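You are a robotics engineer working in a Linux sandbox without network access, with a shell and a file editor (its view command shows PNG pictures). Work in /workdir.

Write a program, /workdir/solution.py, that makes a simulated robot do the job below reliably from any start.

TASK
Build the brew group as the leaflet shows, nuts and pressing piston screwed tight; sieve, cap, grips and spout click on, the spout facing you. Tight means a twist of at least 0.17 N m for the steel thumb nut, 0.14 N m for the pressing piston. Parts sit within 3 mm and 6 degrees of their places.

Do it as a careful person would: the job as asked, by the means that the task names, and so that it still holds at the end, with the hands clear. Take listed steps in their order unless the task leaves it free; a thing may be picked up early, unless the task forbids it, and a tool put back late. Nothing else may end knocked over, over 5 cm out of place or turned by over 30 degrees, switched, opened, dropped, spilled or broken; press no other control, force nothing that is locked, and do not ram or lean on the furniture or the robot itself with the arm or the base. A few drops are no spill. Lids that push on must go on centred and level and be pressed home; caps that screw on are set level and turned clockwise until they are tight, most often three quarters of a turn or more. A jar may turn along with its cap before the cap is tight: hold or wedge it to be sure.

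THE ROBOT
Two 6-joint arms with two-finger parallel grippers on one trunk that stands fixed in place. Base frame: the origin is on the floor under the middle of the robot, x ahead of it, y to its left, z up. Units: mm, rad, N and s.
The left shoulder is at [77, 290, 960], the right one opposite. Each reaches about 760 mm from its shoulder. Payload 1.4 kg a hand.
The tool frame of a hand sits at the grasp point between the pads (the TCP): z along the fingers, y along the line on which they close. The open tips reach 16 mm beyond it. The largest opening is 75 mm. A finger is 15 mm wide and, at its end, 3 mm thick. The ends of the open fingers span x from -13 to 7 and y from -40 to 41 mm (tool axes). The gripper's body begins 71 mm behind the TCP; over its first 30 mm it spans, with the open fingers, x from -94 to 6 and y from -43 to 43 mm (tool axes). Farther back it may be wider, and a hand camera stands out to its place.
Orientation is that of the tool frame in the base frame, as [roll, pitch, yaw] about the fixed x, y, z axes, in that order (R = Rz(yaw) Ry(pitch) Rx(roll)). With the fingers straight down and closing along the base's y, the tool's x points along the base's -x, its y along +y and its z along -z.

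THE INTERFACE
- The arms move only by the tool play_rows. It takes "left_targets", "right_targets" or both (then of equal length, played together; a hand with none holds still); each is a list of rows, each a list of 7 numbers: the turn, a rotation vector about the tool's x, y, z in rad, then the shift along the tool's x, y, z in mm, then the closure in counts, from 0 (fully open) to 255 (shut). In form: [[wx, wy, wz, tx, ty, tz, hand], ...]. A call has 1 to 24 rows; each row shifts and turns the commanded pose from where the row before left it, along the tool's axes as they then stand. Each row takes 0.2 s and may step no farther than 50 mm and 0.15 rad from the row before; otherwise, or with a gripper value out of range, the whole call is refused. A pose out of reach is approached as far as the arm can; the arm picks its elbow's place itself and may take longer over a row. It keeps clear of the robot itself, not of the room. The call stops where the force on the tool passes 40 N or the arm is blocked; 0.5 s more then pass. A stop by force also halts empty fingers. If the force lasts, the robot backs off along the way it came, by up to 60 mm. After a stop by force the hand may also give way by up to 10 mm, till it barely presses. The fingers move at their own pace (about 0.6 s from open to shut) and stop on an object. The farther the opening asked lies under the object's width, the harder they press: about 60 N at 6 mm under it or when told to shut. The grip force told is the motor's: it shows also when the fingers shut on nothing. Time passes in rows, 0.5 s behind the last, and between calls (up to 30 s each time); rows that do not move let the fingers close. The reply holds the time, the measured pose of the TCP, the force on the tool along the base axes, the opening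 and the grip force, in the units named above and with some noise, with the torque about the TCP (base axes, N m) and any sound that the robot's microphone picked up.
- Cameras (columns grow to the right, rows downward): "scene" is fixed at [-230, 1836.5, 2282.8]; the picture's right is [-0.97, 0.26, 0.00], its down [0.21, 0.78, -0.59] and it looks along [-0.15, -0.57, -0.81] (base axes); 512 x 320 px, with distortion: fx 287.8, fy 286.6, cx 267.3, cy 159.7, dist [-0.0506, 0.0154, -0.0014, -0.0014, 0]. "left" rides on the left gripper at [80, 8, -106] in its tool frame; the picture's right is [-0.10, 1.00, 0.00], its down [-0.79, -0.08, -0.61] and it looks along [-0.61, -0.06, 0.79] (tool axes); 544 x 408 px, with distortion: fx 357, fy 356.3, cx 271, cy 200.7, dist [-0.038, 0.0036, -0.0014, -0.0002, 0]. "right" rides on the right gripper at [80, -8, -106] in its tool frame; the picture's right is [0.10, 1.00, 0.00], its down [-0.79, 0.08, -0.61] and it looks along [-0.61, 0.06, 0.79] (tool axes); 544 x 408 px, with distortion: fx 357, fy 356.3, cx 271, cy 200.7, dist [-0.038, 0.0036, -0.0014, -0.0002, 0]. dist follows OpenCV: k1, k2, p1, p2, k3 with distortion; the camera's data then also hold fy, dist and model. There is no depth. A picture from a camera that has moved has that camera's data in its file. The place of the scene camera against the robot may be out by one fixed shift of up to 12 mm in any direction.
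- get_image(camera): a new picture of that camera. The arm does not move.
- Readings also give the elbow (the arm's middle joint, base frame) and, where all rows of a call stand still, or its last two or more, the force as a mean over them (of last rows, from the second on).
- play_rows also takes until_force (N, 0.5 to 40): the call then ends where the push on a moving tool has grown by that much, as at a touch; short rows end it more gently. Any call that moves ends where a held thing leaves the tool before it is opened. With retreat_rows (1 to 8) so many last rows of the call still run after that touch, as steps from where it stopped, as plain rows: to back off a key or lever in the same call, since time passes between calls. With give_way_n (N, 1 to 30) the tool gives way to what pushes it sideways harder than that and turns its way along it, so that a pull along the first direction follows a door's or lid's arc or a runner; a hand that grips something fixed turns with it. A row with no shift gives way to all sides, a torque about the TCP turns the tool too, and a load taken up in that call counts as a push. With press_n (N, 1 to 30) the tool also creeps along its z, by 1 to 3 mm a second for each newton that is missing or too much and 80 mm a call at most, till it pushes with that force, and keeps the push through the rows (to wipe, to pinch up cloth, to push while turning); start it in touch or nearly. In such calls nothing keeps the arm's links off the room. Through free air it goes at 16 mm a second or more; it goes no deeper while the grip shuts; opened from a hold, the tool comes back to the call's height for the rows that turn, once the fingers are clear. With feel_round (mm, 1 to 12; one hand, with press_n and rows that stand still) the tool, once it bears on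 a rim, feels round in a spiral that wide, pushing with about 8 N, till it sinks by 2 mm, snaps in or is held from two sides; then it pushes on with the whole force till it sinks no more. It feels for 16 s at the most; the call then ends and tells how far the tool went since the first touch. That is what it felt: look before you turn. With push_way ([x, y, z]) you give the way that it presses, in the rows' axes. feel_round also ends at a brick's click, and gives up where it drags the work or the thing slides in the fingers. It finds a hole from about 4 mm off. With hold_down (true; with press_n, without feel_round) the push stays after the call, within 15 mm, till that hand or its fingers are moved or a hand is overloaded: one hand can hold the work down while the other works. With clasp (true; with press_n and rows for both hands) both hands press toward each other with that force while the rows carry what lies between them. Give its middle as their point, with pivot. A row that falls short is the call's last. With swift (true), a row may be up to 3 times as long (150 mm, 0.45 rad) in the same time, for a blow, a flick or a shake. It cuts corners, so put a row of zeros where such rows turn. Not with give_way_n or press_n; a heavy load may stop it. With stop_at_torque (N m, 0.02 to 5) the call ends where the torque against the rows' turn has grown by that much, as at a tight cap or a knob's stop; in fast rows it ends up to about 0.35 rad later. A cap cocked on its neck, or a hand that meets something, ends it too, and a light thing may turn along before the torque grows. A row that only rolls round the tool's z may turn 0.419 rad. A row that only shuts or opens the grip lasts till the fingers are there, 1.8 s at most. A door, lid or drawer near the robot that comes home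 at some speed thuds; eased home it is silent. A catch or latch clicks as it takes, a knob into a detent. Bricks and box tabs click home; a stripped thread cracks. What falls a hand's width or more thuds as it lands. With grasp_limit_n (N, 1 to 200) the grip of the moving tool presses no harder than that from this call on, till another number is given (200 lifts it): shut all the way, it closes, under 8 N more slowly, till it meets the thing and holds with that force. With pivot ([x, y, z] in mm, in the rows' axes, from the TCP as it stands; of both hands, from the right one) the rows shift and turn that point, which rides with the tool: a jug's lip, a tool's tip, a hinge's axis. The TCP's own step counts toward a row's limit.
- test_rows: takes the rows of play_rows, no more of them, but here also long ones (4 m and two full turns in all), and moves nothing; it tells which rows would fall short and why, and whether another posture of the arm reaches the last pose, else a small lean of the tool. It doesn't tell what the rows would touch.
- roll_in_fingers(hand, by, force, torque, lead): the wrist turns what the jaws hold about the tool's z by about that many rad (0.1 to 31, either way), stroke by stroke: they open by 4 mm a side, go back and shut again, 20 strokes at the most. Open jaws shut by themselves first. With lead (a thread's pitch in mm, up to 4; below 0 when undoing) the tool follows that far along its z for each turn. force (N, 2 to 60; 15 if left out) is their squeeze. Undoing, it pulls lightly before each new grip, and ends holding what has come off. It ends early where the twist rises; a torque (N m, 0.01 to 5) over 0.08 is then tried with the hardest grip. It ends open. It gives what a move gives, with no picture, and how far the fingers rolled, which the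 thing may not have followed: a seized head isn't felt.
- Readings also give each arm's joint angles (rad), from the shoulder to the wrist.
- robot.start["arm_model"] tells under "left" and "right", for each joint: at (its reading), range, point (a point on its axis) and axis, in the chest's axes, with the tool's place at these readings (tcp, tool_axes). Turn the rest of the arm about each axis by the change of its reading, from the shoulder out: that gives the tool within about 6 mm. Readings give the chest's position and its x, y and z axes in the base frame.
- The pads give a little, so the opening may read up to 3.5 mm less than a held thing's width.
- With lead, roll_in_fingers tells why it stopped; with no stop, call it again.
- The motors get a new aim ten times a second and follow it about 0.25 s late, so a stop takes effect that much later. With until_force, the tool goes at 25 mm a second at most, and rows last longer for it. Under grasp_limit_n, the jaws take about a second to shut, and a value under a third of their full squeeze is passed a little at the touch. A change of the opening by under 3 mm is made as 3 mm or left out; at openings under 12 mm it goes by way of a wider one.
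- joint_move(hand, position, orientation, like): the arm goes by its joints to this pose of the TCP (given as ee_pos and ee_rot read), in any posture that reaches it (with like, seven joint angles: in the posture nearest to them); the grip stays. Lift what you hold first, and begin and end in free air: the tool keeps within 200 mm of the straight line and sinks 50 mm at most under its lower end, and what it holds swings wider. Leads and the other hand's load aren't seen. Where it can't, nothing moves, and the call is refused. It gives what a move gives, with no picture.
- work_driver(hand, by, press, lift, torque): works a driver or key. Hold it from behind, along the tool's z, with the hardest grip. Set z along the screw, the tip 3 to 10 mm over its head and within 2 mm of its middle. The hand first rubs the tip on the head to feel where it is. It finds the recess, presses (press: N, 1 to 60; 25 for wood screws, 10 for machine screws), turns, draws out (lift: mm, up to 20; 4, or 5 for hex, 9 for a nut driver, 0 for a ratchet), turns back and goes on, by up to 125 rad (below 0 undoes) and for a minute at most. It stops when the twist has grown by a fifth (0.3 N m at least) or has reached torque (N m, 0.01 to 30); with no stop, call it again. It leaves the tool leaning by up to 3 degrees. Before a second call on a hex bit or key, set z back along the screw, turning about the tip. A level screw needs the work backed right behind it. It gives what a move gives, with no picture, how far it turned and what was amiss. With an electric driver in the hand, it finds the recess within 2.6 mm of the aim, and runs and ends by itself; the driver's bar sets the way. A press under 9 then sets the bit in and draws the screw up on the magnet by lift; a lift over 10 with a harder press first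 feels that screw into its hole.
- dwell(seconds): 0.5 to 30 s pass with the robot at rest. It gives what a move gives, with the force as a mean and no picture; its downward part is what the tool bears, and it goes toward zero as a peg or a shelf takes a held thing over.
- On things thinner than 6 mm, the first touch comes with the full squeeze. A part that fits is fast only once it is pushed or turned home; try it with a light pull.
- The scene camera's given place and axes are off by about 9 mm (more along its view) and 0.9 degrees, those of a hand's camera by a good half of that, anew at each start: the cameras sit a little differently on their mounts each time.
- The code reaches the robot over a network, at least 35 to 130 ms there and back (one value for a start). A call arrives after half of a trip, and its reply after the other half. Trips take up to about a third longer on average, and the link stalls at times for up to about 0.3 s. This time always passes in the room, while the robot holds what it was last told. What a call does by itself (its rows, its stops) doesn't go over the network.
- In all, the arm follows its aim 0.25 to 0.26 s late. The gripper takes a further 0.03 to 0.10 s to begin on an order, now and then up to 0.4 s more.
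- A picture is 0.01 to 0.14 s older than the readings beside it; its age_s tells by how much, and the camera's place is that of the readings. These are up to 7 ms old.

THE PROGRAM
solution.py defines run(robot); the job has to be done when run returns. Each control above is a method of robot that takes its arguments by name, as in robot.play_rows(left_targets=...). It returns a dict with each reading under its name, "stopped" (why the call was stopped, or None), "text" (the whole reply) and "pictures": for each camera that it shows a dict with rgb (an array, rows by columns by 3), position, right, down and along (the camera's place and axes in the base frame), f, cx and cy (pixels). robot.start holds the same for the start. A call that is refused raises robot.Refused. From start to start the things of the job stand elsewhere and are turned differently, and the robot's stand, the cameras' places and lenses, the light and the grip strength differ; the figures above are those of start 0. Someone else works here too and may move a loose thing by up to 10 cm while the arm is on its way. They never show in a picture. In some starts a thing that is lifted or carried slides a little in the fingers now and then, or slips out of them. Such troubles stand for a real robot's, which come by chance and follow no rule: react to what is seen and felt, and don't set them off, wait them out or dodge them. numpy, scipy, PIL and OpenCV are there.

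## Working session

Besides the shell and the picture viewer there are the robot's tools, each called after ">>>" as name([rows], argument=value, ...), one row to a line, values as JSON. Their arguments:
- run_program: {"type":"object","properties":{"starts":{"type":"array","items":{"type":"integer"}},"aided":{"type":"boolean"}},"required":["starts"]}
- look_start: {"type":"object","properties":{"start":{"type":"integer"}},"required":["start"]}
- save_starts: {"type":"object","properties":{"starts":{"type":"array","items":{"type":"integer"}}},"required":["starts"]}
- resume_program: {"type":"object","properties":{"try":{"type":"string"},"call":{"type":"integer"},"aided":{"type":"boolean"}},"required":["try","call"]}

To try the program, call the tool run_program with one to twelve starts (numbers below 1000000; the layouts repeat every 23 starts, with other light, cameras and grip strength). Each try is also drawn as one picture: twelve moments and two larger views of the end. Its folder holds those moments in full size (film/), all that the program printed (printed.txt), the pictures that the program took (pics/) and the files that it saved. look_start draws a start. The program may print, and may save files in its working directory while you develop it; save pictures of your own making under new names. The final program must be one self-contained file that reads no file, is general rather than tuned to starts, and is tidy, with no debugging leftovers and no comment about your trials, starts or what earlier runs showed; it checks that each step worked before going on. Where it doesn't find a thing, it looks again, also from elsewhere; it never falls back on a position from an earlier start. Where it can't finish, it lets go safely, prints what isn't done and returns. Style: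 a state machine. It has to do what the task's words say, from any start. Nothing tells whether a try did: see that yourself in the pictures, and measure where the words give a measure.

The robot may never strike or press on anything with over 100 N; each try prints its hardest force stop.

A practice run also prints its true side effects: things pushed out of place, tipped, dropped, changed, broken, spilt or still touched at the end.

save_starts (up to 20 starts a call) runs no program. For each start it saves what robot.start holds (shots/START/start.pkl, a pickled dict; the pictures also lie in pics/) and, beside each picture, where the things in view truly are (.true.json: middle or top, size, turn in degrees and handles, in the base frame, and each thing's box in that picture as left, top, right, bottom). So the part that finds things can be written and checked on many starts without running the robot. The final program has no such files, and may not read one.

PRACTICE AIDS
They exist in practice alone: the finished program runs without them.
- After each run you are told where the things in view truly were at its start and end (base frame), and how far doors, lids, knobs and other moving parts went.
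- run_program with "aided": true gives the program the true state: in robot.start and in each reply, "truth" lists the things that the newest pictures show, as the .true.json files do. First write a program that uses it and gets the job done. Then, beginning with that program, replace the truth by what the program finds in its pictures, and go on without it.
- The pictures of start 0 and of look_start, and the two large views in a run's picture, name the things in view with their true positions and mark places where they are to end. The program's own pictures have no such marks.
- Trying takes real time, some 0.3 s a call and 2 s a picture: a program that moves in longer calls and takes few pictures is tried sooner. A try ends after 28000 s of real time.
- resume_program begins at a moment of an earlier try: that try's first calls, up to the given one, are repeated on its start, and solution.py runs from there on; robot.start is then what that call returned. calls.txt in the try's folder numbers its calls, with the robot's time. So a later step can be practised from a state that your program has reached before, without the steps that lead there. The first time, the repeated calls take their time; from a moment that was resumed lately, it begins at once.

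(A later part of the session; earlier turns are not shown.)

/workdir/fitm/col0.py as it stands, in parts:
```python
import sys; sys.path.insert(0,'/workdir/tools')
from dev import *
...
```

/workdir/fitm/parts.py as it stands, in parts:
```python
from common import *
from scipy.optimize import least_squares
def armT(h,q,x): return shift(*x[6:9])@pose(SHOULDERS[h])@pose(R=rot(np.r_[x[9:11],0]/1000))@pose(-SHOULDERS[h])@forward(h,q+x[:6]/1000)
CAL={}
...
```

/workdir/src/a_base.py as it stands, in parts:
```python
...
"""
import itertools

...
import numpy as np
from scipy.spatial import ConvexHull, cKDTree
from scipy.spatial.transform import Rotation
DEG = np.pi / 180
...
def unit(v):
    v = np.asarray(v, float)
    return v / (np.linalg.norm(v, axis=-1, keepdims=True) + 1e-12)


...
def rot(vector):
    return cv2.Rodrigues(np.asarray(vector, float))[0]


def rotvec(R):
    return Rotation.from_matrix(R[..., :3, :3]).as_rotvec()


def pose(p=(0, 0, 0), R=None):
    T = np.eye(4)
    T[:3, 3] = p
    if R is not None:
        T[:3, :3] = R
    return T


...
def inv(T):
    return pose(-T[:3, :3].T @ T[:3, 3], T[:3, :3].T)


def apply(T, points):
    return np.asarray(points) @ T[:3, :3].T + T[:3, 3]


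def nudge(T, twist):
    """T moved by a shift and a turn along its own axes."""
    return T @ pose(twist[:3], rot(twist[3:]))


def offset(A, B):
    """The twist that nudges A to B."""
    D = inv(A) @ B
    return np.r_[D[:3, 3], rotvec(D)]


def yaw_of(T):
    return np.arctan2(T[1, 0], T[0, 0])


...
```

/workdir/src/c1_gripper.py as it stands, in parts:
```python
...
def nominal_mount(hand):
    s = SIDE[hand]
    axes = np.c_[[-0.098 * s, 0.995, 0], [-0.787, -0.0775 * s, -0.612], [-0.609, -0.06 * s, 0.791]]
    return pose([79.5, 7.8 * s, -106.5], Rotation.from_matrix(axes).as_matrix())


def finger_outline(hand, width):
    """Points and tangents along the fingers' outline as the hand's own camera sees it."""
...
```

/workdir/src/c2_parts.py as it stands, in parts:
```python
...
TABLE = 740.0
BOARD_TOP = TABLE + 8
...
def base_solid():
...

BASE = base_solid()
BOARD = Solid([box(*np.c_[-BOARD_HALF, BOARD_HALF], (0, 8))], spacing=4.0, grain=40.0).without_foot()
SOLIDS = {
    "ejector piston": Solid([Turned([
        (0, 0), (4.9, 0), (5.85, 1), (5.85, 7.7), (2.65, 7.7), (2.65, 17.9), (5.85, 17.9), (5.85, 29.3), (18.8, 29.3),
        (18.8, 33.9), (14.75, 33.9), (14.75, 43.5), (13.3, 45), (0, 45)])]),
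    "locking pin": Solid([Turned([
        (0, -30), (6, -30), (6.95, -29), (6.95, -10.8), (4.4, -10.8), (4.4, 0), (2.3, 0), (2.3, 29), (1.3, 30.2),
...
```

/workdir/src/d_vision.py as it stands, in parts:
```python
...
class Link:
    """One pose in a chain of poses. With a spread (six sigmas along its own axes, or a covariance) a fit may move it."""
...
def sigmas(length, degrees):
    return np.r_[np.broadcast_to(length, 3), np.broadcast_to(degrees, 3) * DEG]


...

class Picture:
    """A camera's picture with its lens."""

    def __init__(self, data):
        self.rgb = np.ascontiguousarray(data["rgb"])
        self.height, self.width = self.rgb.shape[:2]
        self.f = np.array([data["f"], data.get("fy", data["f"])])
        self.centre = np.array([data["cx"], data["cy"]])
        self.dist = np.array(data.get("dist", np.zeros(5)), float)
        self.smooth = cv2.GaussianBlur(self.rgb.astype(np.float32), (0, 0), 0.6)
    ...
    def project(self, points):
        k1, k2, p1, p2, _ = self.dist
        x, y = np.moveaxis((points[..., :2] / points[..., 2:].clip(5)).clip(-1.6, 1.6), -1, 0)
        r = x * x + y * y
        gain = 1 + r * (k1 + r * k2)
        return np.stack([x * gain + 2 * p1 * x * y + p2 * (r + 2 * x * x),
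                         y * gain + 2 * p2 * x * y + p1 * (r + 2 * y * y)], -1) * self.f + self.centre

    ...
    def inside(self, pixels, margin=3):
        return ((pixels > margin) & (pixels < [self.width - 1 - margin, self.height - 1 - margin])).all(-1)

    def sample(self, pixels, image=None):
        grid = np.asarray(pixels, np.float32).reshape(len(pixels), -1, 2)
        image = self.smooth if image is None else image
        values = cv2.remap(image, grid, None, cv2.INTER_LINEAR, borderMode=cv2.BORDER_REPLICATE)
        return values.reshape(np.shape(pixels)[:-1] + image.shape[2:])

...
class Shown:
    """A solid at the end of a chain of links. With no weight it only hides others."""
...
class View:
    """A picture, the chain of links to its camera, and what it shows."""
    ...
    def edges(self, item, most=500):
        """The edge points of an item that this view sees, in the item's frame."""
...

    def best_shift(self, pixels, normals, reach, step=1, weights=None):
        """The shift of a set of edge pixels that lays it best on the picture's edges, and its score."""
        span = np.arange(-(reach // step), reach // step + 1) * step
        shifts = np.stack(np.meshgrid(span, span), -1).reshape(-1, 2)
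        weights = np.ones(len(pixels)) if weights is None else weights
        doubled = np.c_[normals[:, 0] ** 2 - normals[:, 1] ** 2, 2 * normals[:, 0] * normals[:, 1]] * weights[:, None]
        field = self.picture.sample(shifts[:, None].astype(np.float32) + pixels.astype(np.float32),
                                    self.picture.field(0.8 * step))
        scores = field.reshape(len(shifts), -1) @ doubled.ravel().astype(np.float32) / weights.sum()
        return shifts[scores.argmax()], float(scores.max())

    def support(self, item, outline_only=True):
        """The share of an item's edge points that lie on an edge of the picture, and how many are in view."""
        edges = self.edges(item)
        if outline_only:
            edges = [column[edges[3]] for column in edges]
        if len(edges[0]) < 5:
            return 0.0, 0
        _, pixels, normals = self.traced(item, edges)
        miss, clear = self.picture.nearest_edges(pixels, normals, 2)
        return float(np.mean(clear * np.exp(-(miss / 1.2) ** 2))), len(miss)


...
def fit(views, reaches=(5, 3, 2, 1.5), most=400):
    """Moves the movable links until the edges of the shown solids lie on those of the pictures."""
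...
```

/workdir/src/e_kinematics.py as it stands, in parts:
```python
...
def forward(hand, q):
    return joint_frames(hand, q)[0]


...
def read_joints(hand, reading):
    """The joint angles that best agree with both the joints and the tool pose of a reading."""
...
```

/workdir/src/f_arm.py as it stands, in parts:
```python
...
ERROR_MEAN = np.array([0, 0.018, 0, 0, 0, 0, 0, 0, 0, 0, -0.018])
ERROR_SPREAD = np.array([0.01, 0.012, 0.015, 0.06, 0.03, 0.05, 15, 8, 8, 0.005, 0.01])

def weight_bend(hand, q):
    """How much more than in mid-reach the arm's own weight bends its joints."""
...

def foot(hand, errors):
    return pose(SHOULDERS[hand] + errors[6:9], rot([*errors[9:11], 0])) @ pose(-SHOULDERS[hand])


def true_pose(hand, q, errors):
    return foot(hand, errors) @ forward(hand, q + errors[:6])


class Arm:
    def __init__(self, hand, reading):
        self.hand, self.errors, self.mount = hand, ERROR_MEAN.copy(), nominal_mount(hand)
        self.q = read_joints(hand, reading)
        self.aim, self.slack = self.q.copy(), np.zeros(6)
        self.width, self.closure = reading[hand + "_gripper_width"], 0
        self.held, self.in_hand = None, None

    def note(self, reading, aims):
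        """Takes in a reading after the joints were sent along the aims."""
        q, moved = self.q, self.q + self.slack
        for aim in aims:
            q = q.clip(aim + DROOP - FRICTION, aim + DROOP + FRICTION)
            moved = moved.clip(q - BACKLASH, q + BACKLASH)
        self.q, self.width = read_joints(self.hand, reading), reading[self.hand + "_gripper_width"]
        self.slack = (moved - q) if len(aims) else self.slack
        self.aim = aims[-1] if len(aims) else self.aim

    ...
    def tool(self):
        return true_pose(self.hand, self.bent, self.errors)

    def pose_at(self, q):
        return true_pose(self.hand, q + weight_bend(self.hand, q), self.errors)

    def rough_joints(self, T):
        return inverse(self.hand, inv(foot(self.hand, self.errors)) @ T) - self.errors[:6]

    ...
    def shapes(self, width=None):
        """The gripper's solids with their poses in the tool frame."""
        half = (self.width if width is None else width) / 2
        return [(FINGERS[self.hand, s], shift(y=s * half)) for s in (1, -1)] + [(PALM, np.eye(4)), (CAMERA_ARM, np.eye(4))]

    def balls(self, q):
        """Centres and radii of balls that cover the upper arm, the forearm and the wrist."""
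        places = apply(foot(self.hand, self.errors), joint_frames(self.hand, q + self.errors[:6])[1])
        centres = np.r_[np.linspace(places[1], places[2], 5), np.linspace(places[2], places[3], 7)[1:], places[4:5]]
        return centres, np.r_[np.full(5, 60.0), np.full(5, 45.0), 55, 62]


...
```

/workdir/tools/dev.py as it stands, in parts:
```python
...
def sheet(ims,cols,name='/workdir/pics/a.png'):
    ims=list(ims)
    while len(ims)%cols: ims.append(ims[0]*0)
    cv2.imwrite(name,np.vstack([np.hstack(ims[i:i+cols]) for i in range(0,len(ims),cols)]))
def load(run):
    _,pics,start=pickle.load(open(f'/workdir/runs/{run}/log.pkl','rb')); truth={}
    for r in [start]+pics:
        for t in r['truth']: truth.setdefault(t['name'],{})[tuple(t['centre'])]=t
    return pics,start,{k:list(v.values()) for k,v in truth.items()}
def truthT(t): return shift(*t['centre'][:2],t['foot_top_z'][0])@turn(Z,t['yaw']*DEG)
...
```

View /workdir/pics/a.png

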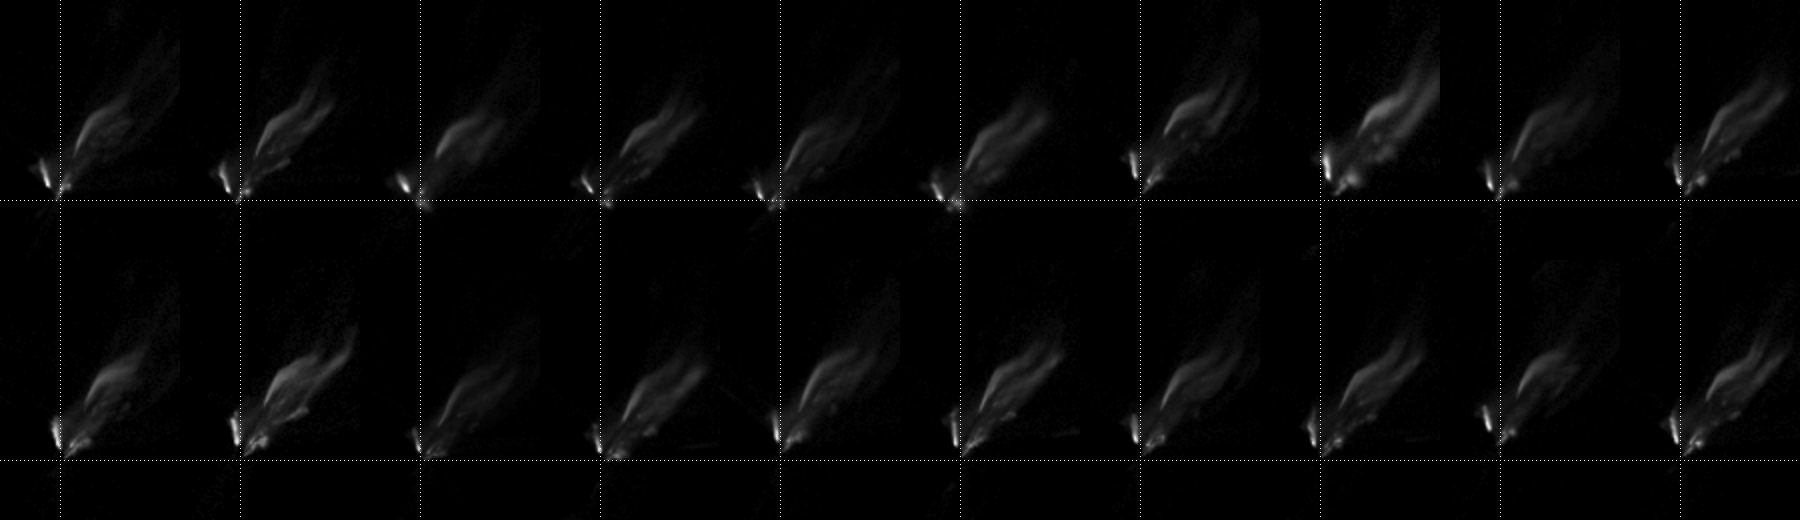

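```bash
cd /workdir && python3 - <<'E'
import re
p='src/a_base.py'; s=open(p).read()
s=s.replace("from scipy.spatial import ConvexHull, cKDTree","from scipy.optimize import least_squares\nfrom scipy.spatial import ConvexHull, cKDTree")
s=s.replace('''def offset(A, B):
    """The twist that nudges A to B."""
    D = inv(A) @ B
    return np.r_[D[:3, 3], rotvec(D)]
''','''def offset(A, B):
    """The twist that nudges A to B, for single poses or stacks of them."""
    D = np.linalg.inv(A) @ B
    return np.concatenate([D[..., :3, 3], rotvec(D)], -1)


def standing(x, y, z, yaw=0.0):
    return pose((x, y, z), rot(Z * yaw))
''')
open(p,'w').write(s)
p='src/f_arm.py'; s=open(p).read()
a=s.index("def foot(hand, errors):"); b=s.index("    def note(self")
s=s[:a]+'''def foot(hand, errors):
    """Where an arm's foot stands, given that the arm was set up to read true in mid-reach."""
    tilt = pose(R=rot([*errors[9:11], 0]))
    read, true = forward(hand, [MID_REACH, MID_REACH + errors[:6]])[:, :3, 3]
    return pose(read - apply(tilt, true) + errors[6:9]) @ tilt


class Arm:
    def __init__(self, hand, reading):
        self.hand, self.mount, self.tint = hand, nominal_mount(hand), np.array([-0.04, -0.11])
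        self.q = read_joints(hand, reading)
        self.aim, self.slack = self.q.copy(), np.zeros(6)
        self.width, self.closure = reading[hand + "_gripper_width"], 0
        self.held, self.in_hand = None, None
        self.calibrate(ERROR_MEAN)

    def calibrate(self, errors):
        self.errors, self.foot = errors, foot(self.hand, errors)

'''+s[b:]
s=s.replace("        return true_pose(self.hand, self.bent, self.errors)\n","        return self.true_pose(self.bent)\n\n    def true_pose(self, bent):\n        return self.foot @ forward(self.hand, bent + self.errors[:6])\n")
s=s.replace("true_pose(self.hand, q + weight_bend(self.hand, q), self.errors)","self.true_pose(q + weight_bend(self.hand, q))")
s=s.replace("inv(foot(self.hand, self.errors))","inv(self.foot)").replace("apply(foot(self.hand, self.errors),","apply(self.foot,")
s=s.replace("ERROR_SPREAD = np.array([0.01, 0.012, 0.015, 0.06, 0.03, 0.05, 15, 8, 8, 0.005, 0.01])","ERROR_SPREAD = np.array([0.01, 0.012, 0.015, 0.06, 0.03, 0.05, 4, 4, 5, 0.005, 0.01])\nMID_REACH = np.array([0, 0.8, 1.3, 1.04, 0, 0])")
open(p,'w').write(s)
p='src/c2_parts.py'; s=open(p).read()
s=s.replace("BASE = base_solid()\n","").replace('SOLIDS = {\n','SOLIDS = {\n    "base": base_solid(),\n    "parts board": BOARD,\n    "fittings board": BOARD,\n')
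s+='''class Thing:
    def __init__(self, kind, T):
        self.kind, self.solid, self.T = kind, SOLIDS[kind], T

    @property
    def middle(self):
        return apply(self.T, self.solid.middle)

    def shown(self, weight=1.0):
        return Shown(self.solid, [Link(self.T)], weight)


'''
open(p,'w').write(s)
E
cat > src/h_eyes.py <<'E'
# ---------------------------------------------------------------- pictures from the hands, and calibration

MODEL_NOISE = np.diag(sigmas(0.6, 0.15) ** 2)


def colour_features(picture):
    """Red and blue against green, and brightness, all on a log scale."""
    return cv2.transform(np.log(picture.smooth + 8), np.array([[1, -1, 0], [0, -1, 1], [0.3, 0.5, 0.2]]))


def table_tint(pictures, tint):
    """The colour of the table as one camera renders it: the nearest dense cluster of hues."""
    colours = np.concatenate([colour_features(picture)[::6, ::6].reshape(-1, 3) for picture in pictures])
    hues = colours[colours[:, 2] > 4.6, :2]
    for window in (0.05, 0.05, 0.04, 0.03, 0.025):
        tint = np.median(hues[(abs(hues - tint) < [window, 2.5 * window]).all(1)], 0)
    return tint


class Shot:
    """A picture with the state of the arm that took it."""

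    def __init__(self, picture, arm):
        self.picture, self.arm, self.bent, self.width = picture, arm, arm.bent, arm.width

    @property
    def tool(self):
        return self.arm.true_pose(self.bent)

    @property
    def camera(self):
        return self.tool @ self.arm.mount

    def view(self, shown, tool=None):
        tool = tool or Link(self.tool)
        fingers = [Shown(solid, [tool, Link(T)], 0) for solid, T in self.arm.shapes(self.width)[:3]]
        return View(self.picture, [tool, Link(self.arm.mount)], [*shown, *fingers])

    @functools.cached_property
    def free(self):
        """One where the hand does not cover the picture, else zero."""
        free = np.ones((self.picture.height, self.picture.width), np.uint8)
        for solid, T in self.arm.shapes(self.width)[:3]:
            for piece in solid.pieces:
                if isinstance(piece, Hull):
                    pixels = self.picture.project(apply(inv(self.arm.mount) @ T, piece.corners))
                    cv2.fillConvexPoly(free, cv2.convexHull(pixels.round().astype(np.int32)), 0)
        return cv2.erode(free, np.ones((7, 7)), borderValue=0)

    def colours(self, *names):
        u, v, l = np.moveaxis(colour_features(self.picture), -1, 0)
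        u, v = u - self.arm.tint[0], v - self.arm.tint[1]
        d = dict(table=(abs(u) < 0.04) & (abs(v) < 0.1) & (l > 4.2), wood=(u > 0.05) & (v < -0.08) & (l > 4.0) & (v + u < 0.03) & (u < 0.5))
        return sum(d[n] for n in names).astype(np.float32) * self.free

    def at(self, points, image):
        """What an image of this shot holds at points of the room; its rim stands for all that is out of view."""
        return self.picture.sample(self.picture.project(apply(inv(self.camera), points)), image)


class BoardPicture:
    """A picture in which the only edges are those from wood, inside, to table, outside."""

    def __init__(self, shot):
        self.picture, self.masks = shot.picture, np.dstack([shot.colours("wood"), shot.colours("table")])

    def __getattr__(self, name):
        return getattr(self.picture, name)

    def nearest_edges(self, pixels, normals, reach):
        steps = np.arange(-reach - 6, reach + 7)
        masks = cv2.blur(self.sample(pixels[:, None] + steps[:, None] * normals[:, None], self.masks), (13, 1))
        worth = masks[:, :-12, 0] * masks[:, 12:, 1]
        return steps[6 + worth.argmax(1)], (2 * worth.max(1) - 0.7).clip(0, 1)


def fit_mount(arm, shots):
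    """Finds where the camera sits on its hand from the outline of the fingers."""
    nominal = nominal_mount(arm.hand)
    outlines = [(shot.picture, *finger_outline(arm.hand, shot.width)) for shot in shots]

    def traced(picture, points, tangents, mount):
        pixels, onward = picture.project(apply(inv(mount), [points, points + 0.05 * tangents]))
        return pixels, unit((onward - pixels)[:, ::-1] * [1, -1])

    span = np.arange(-12, 12.1, 1.5)
    shifts, scores = np.array(list(itertools.product(span, span, 1.6 * span))), 0
    for picture, points, tangents in outlines:
        field = picture.sample(picture.project(apply(inv(nominal), points) - shifts[:, None]), picture.field(3))
        scores = scores + (field * doubled(traced(picture, points, tangents, nominal)[1])).sum((1, 2))
    mount = nominal @ pose(shifts[scores.argmax()])
    for reach in (8, 6, 4, 3, 2, 1.5, 1.5):
        normal = np.diag(sigmas((3, 3, 6), 0.3) ** -2)
        pull = normal @ offset(mount, nominal)
        for outline in outlines:
            pixels, normals = traced(*outline, mount)
            miss, clear = outline[0].nearest_edges(pixels, normals, reach)
            J = np.array([((traced(*outline, nudge(mount, 1e-4 * e))[0] - pixels) * normals).sum(1) for e in np.eye(6)]) / 1e-4
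            weighted = J * outline[0].inside(pixels) * clear ** 2 / (1 + (miss / (0.4 * reach)) ** 2)
            normal, pull = normal + weighted @ J.T, pull + weighted @ miss
        mount = nudge(mount, np.linalg.solve(normal, pull))
    arm.mount = mount


def floor_plan(step, height):
    """A level grid of points over the work area."""
    return np.stack(np.meshgrid(np.arange(170, 830, step), np.arange(-580, 700, step), height, indexing="ij"), -1)[:, :, 0]


def rough_boards(shots):
    """Where the two boards lie, to a few centimetres."""
    grid = floor_plan(10, BOARD_TOP)
    seen = 0.5 + sum(shot.at(grid, shot.free) for shot in shots)
    wood, table = [sum(shot.at(grid, shot.colours(name)) for shot in shots) / seen for name in ("wood", "table")]
    score = cv2.blur(wood - 3 * table, (27, 29)) + 3 * cv2.blur(table, (37, 39))
    score[(grid[..., 0] < 340) | (grid[..., 0] > 620)] = -9
    boards = []
    for kind, low, high in (("parts board", 150, 520), ("fittings board", -420, -40)):
        band = np.where((grid[..., 1] > low) & (grid[..., 1] < high), score, -9)
        boards.append(Thing(kind, standing(*grid.reshape(-1, 3)[band.argmax(), :2], TABLE)))
    return boards


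class Sighting:
    """Where one picture puts the hand against a landmark, and how surely."""

    def __init__(self, shot, landmark, others, reaches, picture=None):
        self.shot, self.landmark = shot, landmark
        tool, item = Link(shot.tool, sigmas(8, 3)), landmark.shown()
        view = shot.view([item] + [thing.shown(0) for thing in others if thing is not landmark], tool)
        view.picture = picture or shot.picture
        fit([view], reaches, 200)
        self.support, self.count = view.support(item)
        self.tool = inv(landmark.T) @ tool.T
        self.weight = np.linalg.inv(np.linalg.cholesky(tool.covariance * reaches[-1] ** 2 + MODEL_NOISE))


def calibrate(arms, sightings):
    """Adjusts the arms' errors and the landmarks' places until they agree with the sightings."""
    landmarks = {sighting.landmark: sighting.landmark.T for sighting in sightings}
    groups = [[sighting for sighting in sightings if sighting.shot.arm is arm] for arm in arms]
    start = np.ravel([(arm.errors - ERROR_MEAN) / ERROR_SPREAD for arm in arms])

    def misses(x):
        for (landmark, T), move in zip(landmarks.items(), x[len(start):].reshape(-1, 3)):
            landmark.T = T @ standing(50 * move[0], 50 * move[1], 0, 0.2 * move[2])
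        found = [x]
        for arm, group, errors in zip(arms, groups, x[:len(start)].reshape(len(arms), -1)):
            arm.calibrate(ERROR_MEAN + errors * ERROR_SPREAD)
            if group:
                twists = offset([s.landmark.T @ s.tool for s in group], arm.true_pose(np.array([s.shot.bent for s in group])))
                found += [s.weight @ twist for s, twist in zip(group, twists)]
        return np.concatenate(found)

    misses(least_squares(misses, np.r_[start, np.zeros(3 * len(landmarks))], loss="soft_l1", f_scale=2, ftol=1e-4).x)


E
python3 - <<'E'
p='/workdir/src/d_vision.py'; s=open(p).read()
s=s.replace('''class Picture:
''','''def doubled(normals):
    return np.c_[normals[:, 0] ** 2 - normals[:, 1] ** 2, 2 * normals[:, 0] * normals[:, 1]]


class Picture:
''',1)
a=s.index("    def best_shift"); b=s.index("    def support")
s=s[:a]+'''    def best_shift(self, pixels, normals, reach, step=1):
        """The shift of a set of edge pixels that lays it best on the picture's edges, and its score."""
        span = np.arange(-(reach // step), reach // step + 1) * step
        shifts = np.stack(np.meshgrid(span, span), -1).reshape(-1, 2)
        field = self.picture.sample(shifts[:, None] + pixels, self.picture.field(0.8 * step))
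        scores = field.reshape(len(shifts), -1) @ doubled(normals).ravel() / len(pixels)
        return shifts[scores.argmax()], float(scores.max())

'''+s[b:]
open(p,'w').write(s)
p='/workdir/src/a_base.py'; s=open(p).read().replace("import itertools","import functools\nimport itertools"); open(p,'w').write(s)
E
cat >> tools/dev.py <<'E'
KIND={'brew group base':'base','coffee sieve':'sieve','brew cylinder':'cylinder','long spring':'spring','steel thumb nut':'thumb nut','valve plunger':'plunger','valve cap':'cap','coffee spout':'spout','release grip':'grip','brew group parts board':'parts board','brew group fittings board':'fittings board'}
def load_survey(run):
    L=pickle.load(open(f'/workdir/runs/{run}/S.pkl','rb')); st=pickle.load(open('/workdir/shots/0/start.pkl','rb'))
    arms={h:Arm(h,st) for h in HANDS}; shots=[]; truth={}
    for r in L:
        d=dict(r['pic']); d['rgb']=cv2.imdecode(d['rgb'],1); s=Shot(Picture(d),arms[r['hand']]); s.bent,s.width,s.tag=r['bent'],r['width'],r['tag']; shots.append(s)
        for t in r['truth'] or []: truth[KIND.get(t['name'],t['name']),tuple(np.round(np.array(t['centre'])/4))]=t
    return list(arms.values()),shots,[(k[0],t) for k,t in truth.items()]
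E
cat > fitm/cal5.py <<'E'
import sys; sys.path.insert(0,'/workdir/tools')
from dev import *
for st in map(int,sys.argv[1:]):
    t0=time.time(); arms,shots,truth=load_survey(f'014_start{st}')
    for a in arms:
        own=[s for s in shots if s.arm is a]; fit_mount(a,[own[k] for k in (2,4,7,8)]); a.tint=table_tint([s.picture for s in own],a.tint)
    shots=[s for s in shots if s.tag=='s']; t1=time.time()
    boards=rough_boards(shots); tr=dict(truth)
    def show(t): print(t,[(b.T[:2,3]-tr[b.kind]['centre'][:2]).round(1).tolist()+[round(yaw_of(b.T)/DEG-90-tr[b.kind]['yaw'],1)] for b in boards if b.kind in tr],[(a.errors[3:6]*1000).round().tolist() for a in arms],round(time.time()-t0,1))
    show(f'{st} rough'); B=[BoardPicture(s) for s in shots]
    for reach in (50,25,10):
        S=[Sighting(s,b,[],(reach,reach),p) for s,p in zip(shots,B) for b in boards]; calibrate(arms,[s for s in S if s.count>20])
    show(' wood')
    base=Thing('base',truthT(tr['base'])); l=Link(base.T,sigmas((9,9,.01),(.01,.01,3))); fit([s.view([Shown(base.solid,[l])]) for s in shots],(10,10,6,6,4,3),150); base.T=l.T
    for reach in ((5,4,3,2),(3,2,1.5,1.5)):
        S=[Sighting(s,b,[base],reach) for s in shots for b in boards+[base]]; S=[s for s in S if s.count>20 and s.support>.35]; calibrate(arms,S)
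    show(' fine')
    for a in arms:
        R=[];D=[]
        for s in S:
            if s.shot.arm is a:
                R.append(np.linalg.norm(s.weight@offset(s.landmark.T@s.tool,s.shot.tool)))
                it=s.landmark.shown(); v=s.shot.view([it]); e=v.edges(it); p0,px,n=v.traced(it,e); v.camera[0].T=s.landmark.T@s.tool
                D.append(np.sqrt(np.mean((((v.traced(it,e)[1]-px)*n).sum(1)*p0[:,2]/357)**2)))
        print('  ',a.hand,(a.errors*([1000]*6+[1]*3+[1000]*2)).round(1),len(R),'chi',np.percentile(R,[50,90]),'mm',np.percentile(D,[50,90]),offset(nominal_mount(a.hand),a.mount)*[1,1,1,57,57,57])
    pickle.dump(([(a.errors,a.mount,a.tint) for a in arms],[b.T for b in boards+[base]]),open(f'/workdir/fitm/S{st}.pkl','wb'))
E
python3 fitm/cal5.py 0 1 2 3 4 > /tmp/a.txt & python3 fitm/cal5.py 5 6 7 8 9 > /tmp/b.txt; wait; cat /tmp/a.txt /tmp/b.txt | sed 's/np.float64//g'
```

```text
0 rough [[-6.0, 1.0, (1.0)], [-1.0, 5.0, (0.0)]] [[0.0, 0.0, 0.0], [0.0, 0.0, 0.0]] 1.3
 wood [[-2.5, -5.4, (0.2)], [-2.6, 3.4, (-0.1)]] [[-14.0, 15.0, 43.0], [24.0, -17.0, -36.0]] 2.1
 fine [[0.2, -0.9, (0.3)], [-0.2, 0.5, (-0.0)]] [[-33.0, 16.0, 50.0], [14.0, -15.0, -40.0]] 5.2
   left [ -3.9  20.2  -0.3 -33.4  16.2  49.5  -0.   -0.8   0.8   3.1 -21.5] 23 chi [1.57 2.46] mm [0.63 1.36] [ 1.78 -7.46  1.84  0.56 -0.18 -0.25]
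   right [  3.5  11.8  -0.1  13.5 -15.  -39.8   0.    0.8   2.2  -0.5 -16.3] 23 chi [1.5  2.62] mm [0.9  1.57] [-1.98 -1.56 -2.86  0.17  0.17  0.1 ]
1 rough [] [[0.0, 0.0, 0.0], [0.0, 0.0, 0.0]] 1.4
 wood [] [[-4.0, 2.0, 3.0], [28.0, 11.0, 45.0]] 2.2
 fine [] [[-18.0, 2.0, 6.0], [17.0, 11.0, 45.0]] 5.3
   left [  1.9  19.3  -7.9 -18.4   1.9   6.   -0.7   0.6   0.7   0.9  -9.8] 23 chi [1.36 2.94] mm [0.75 1.74] [ 1.    1.78  8.29 -0.12 -0.23  0.27]
   right [ -4.5  22.3  -5.6  16.6  10.5  44.9   0.7  -0.6   2.2  -2.4 -14.5] 22 chi [1.9  2.99] mm [0.88 1.3 ] [-4.13 -2.14 -5.84 -0.66  0.38 -0.12]
2 rough [[-2.0, 2.0, (-5.0)], [-5.0, 8.0, (6.0)]] [[0.0, 0.0, 0.0], [0.0, 0.0, 0.0]] 1.1
 wood [[18.4, -5.8, (-4.8)], [-0.7, 29.6, (11.7)]] [[-105.0, -25.0, -1.0], [42.0, 1.0, 15.0]] 1.8
 fine [[10.8, -3.9, (-2.2)], [11.6, 28.1, (15.1)]] [[-112.0, -18.0, 48.0], [58.0, -9.0, -34.0]] 4.9
   left [   8.8   29.    -5.1 -112.4  -18.3   47.7    1.3   -1.8    0.8    3.4   -9.3] 8 chi [2.03 3.69] mm [1.1  4.94] [ 3.48  3.41 10.95 -0.14  0.11 -0.16]
   right [ -3.8  34.2  -5.7  57.6  -9.5 -34.   -1.3   1.8   7.    1.4 -36.5] 9 chi [2.75 3.49] mm [1.47 3.1 ] [ 2.63  2.23  0.58  0.49  0.34 -0.43]
3 rough [[-21.0, -15.0, (0.0)], [-2.0, 6.0, (-1.0)]] [[0.0, 0.0, 0.0], [0.0, 0.0, 0.0]] 1.3
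 wood [[-3.0, -4.8, (-0.0)], [-3.3, 2.4, (0.4)]] [[-30.0, 11.0, -9.0], [-1.0, -17.0, -37.0]] 2.1
 fine [[-0.1, -0.6, (-0.0)], [-0.2, -0.1, (0.5)]] [[-39.0, 11.0, -6.0], [-18.0, -18.0, -41.0]] 5.5
   left [ -4.8  10.3 -13.4 -38.6  10.6  -6.    0.4   0.6   0.6   2.7 -12.8] 25 chi [1.22 2.45] mm [0.72 1.33] [-0.97  1.43  8.56 -0.03  0.32  0.1 ]
   right [  6.4  14.4  -0.  -18.4 -17.6 -41.3  -0.4  -0.6   1.4  -1.4 -11.2] 26 chi [1.41 2.64] mm [0.8 1.4] [-3.17 -4.62 -1.86  0.09  0.01  0.01]
4 rough [[-7.0, -17.0, (2.0)], [-3.0, 9.0, (-3.0)]] [[0.0, 0.0, 0.0], [0.0, 0.0, 0.0]] 1.4
 wood [[-5.4, -5.6, (0.5)], [-2.7, 3.6, (0.5)]] [[-12.0, 13.0, 39.0], [-1.0, 24.0, -10.0]] 2.3
 fine [[-1.6, -0.8, (0.4)], [-0.0, 1.1, (0.5)]] [[-32.0, 14.0, 42.0], [-4.0, 24.0, -13.0]] 5.6
   left [ -1.7  20.5  -8.3 -31.8  13.8  41.7  -1.1  -0.1   1.4  -1.4 -15.5] 23 chi [1.64 3.04] mm [0.86 1.68] [-5.81 -0.68  2.27  0.28 -0.04  0.23]
   right [ -2.   10.7  -6.4  -4.1  23.7 -12.9   1.1   0.1   1.6  -3.7 -10.5] 21 chi [2.09 3.01] mm [1.01 1.84] [ 3.73 -0.02 -6.57  0.52 -0.08  0.05]
5 rough [[9.0, -5.0, (0.0)], [-1.0, -5.0, (0.0)]] [[0.0, 0.0, 0.0], [0.0, 0.0, 0.0]] 1.4
 wood [[-2.6, -5.2, (-0.1)], [-2.5, 1.9, (-0.3)]] [[34.0, 4.0, 1.0], [1.0, -5.0, 77.0]] 2.1
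 fine [[-0.2, 0.2, (-0.1)], [-0.6, 0.6, (0.0)]] [[27.0, 5.0, 6.0], [-14.0, -5.0, 78.0]] 5.2
   left [ -3.7  14.4 -11.2  27.5   5.4   6.   -0.2   0.7   1.   -0.1 -13.5] 25 chi [1.59 2.48] mm [0.91 1.36] [-1.95 -1.14 -0.4   0.22  0.37 -0.21]
   right [  3.   12.1  -1.2 -13.7  -4.6  78.2   0.2  -0.7   2.1  -3.3 -15.3] 24 chi [1.42 2.38] mm [0.94 1.62] [-1.86 -5.09 -7.53 -0.22 -0.38  0.  ]
6 rough [[4.0, -9.0, (-6.0)], [-3.0, 7.0, (-1.0)]] [[0.0, 0.0, 0.0], [0.0, 0.0, 0.0]] 1.4
 wood [[-4.8, -4.9, (0.2)], [-2.4, 2.0, (0.1)]] [[1.0, 26.0, 28.0], [45.0, 12.0, -19.0]] 2.1
 fine [[-1.6, 0.9, (0.2)], [0.1, 0.5, (0.2)]] [[-19.0, 27.0, 32.0], [40.0, 12.0, -18.0]] 5.2
   left [ -3.1  22.4  -3.3 -19.4  27.2  31.8  -0.9   0.6   1.2   0.1 -16.2] 24 chi [1.41 3.22] mm [0.8  1.94] [ 2.93 -0.56  1.91  0.47 -0.18 -0.04]
   right [ -0.2  18.4  -5.7  40.1  11.9 -18.4   0.9  -0.6   1.5  -1.8 -13.2] 23 chi [1.48 2.68] mm [0.94 1.88] [ 3.35 -2.77 -3.7  -0.23  0.33 -0.22]
7 rough [[-1.0, 15.0, (0.0)], [-1.0, 35.0, (0.0)]] [[0.0, 0.0, 0.0], [0.0, 0.0, 0.0]] 1.1
 wood [[-1.9, -5.2, (-0.1)], [-3.8, 2.3, (-0.1)]] [[-34.0, -41.0, -27.0], [119.0, -20.0, 32.0]] 1.9
 fine [[0.5, -1.0, (-0.1)], [-1.4, -0.4, (-0.1)]] [[-35.0, -42.0, -25.0], [117.0, -21.0, 31.0]] 4.8
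   left [  5.5  10.3 -23.1 -34.9 -42.2 -24.6   1.7   1.3   1.    2.4  -5.7] 26 chi [2.03 2.99] mm [0.87 1.84] [ 0.44 -2.11 -8.34  0.06  0.13  0.14]
   right [  1.3  11.5 -23.7 117.3 -20.7  31.   -1.7  -1.3   1.7  -7.1  -8.2] 25 chi [2.04 3.73] mm [1.06 1.57] [-0.72  0.59  0.98  0.01  0.25  0.51]
8 rough [[-1.0, -5.0, (0.0)], [-1.0, 5.0, (0.0)]] [[0.0, 0.0, 0.0], [0.0, 0.0, 0.0]] 1.2
 wood [[-3.3, -3.6, (0.2)], [-3.6, 4.5, (0.5)]] [[-15.0, 16.0, 88.0], [45.0, -1.0, -25.0]] 2.0
 fine [[0.2, 0.4, (0.2)], [0.1, 0.7, (0.2)]] [[-31.0, 16.0, 93.0], [25.0, -4.0, -31.0]] 5.1
   left [ -3.3  14.3  -2.4 -30.7  15.7  92.9   0.3   0.2   0.9   0.4 -16.1] 21 chi [1.58 2.86] mm [0.87 1.67] [-1.27  0.61 -9.63  0.11  0.88  0.2 ]
   right [  4.6  18.5  -1.1  25.2  -3.7 -30.9  -0.3  -0.2   1.1  -2.6 -13.2] 20 chi [1.98 3.04] mm [0.98 1.71] [-2.46  2.79 15.78  0.2  -0.02  0.4 ]
9 rough [] [[0.0, 0.0, 0.0], [0.0, 0.0, 0.0]] 1.2
 wood [] [[55.0, -2.0, -33.0], [32.0, 3.0, 7.0]] 2.0
 fine [] [[49.0, -4.0, -33.0], [11.0, 2.0, 4.0]] 5.1
   left [  1.3  12.5 -12.6  49.   -3.9 -32.9  -0.    1.    1.1   4.7  -8.4] 20 chi [1.56 2.88] mm [0.85 1.68] [ 1.21  0.52  2.27 -0.4   0.23  0.28]
   right [ -1.5  16.    9.   10.7   2.4   4.3   0.   -1.    1.   -0.2 -10.6] 20 chi [1.57 3.49] mm [0.83 1.93] [ 1.99  1.98 -4.12  0.19 -0.25 -0.22]
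```

```bash
cd /workdir && cat >> tools/dev.py <<'E'
def calibrated(st):
    arms,shots,truth=load_survey(f'014_start{st}' if st<10 else f'015_start{st}'); A,B=pickle.load(open(f'/workdir/fitm/S{st}.pkl','rb'))
    for a,(e,m,t) in zip(arms,A): a.calibrate(e); a.mount,a.tint=m,t
    return arms,[s for s in shots if s.tag=='s'],truth,[Thing(k,T) for k,T in zip(('parts board','fittings board','base'),B)]
def truth_thing(k,t):
    return Thing(k,standing(*t['centre'],t['yaw']*DEG)@pose(-SOLIDS[k].middle))
E
cat > fitm/board1.py <<'E'
import sys; sys.path.insert(0,'/workdir/tools')
from dev import *
import warnings; warnings.simplefilter('ignore')
g=np.arange(150,-150,-.5); G=np.stack(np.meshgrid(g,g,[13.],indexing='ij'),-1)[:,:,0]; M=[[],[]]
for st in (0,1,3,4,5,6,7,8,9):
    arms,shots,truth,B=calibrated(st)
    for k in (0,1):
        P=apply(B[k].T,G); acc=0;W=1e-9
        for s in shots:
            d=s.camera[:3,3]-P; w=s.at(P,s.free)*(d[...,2]/np.linalg.norm(d,axis=2))**24
            im=s.at(P,s.picture.smooth); acc=acc+w[...,None]*im; W=W+w
        m=acc/W[...,None]; M[k].append(m/cv2.medianBlur(m.astype(np.uint8),101))
ims=[]
for k in (0,1):
    im=cv2.resize((np.median(M[k],0)[...,::-1]**2*170).clip(0,255).astype(np.uint8),None,fx=1.5,fy=1.5)
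    for v in range(-140,141,20):
        p=int((150-v)*3); cv2.putText(im,str(v),(0,p+4),0,.4,(0,0,255)); cv2.putText(im,str(v),(p-12,893),0,.4,(0,0,255))
        for u in range(-140,141,20): cv2.drawMarker(im,(int((150-u)*3),p),(255,0,0),0,3)
    ims.append(im)
sheet(ims,2)
E
python3 fitm/board1.py
```

```text
(no output)
```

View /workdir/pics/a.png

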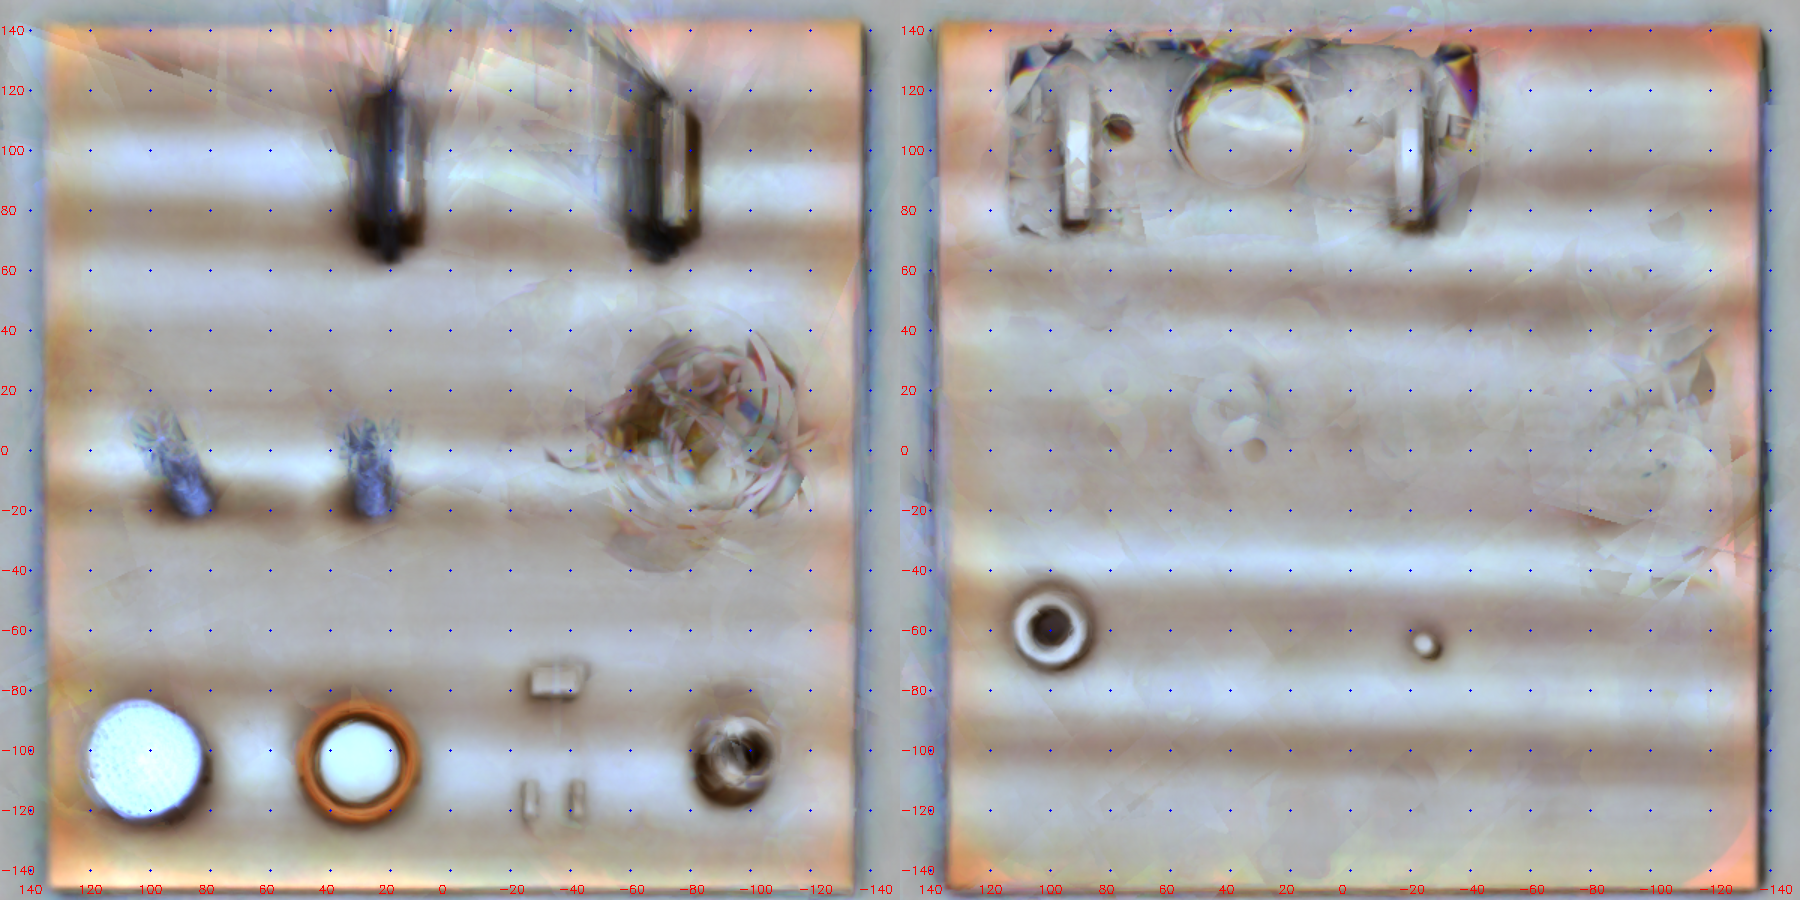

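```bash
cd /workdir && python3 - <<'E'
import sys; sys.path.insert(0,'tools')
from dev import *
p12=load('006_start12')[0]; p1=load('006_start1')[0]
def c(r,x,y,w=150,h=112):
    im=r['pictures'][r['cam']]['rgb'][::-1,::-1,::-1][y:y+h,x:x+w]; return cv2.resize((255*(im/255.)**.7).astype(np.uint8),(600,448),interpolation=cv2.INTER_CUBIC)
sheet([c(p12[14],180,260,120,90),c(p12[14],335,255,120,90),c(p12[19],190,170,300,225),c(p12[20],100,120,380,285),c(p12[12],110,150),c(p12[1],130,190,240,180)],3)
E
```

```text
(no output)
```

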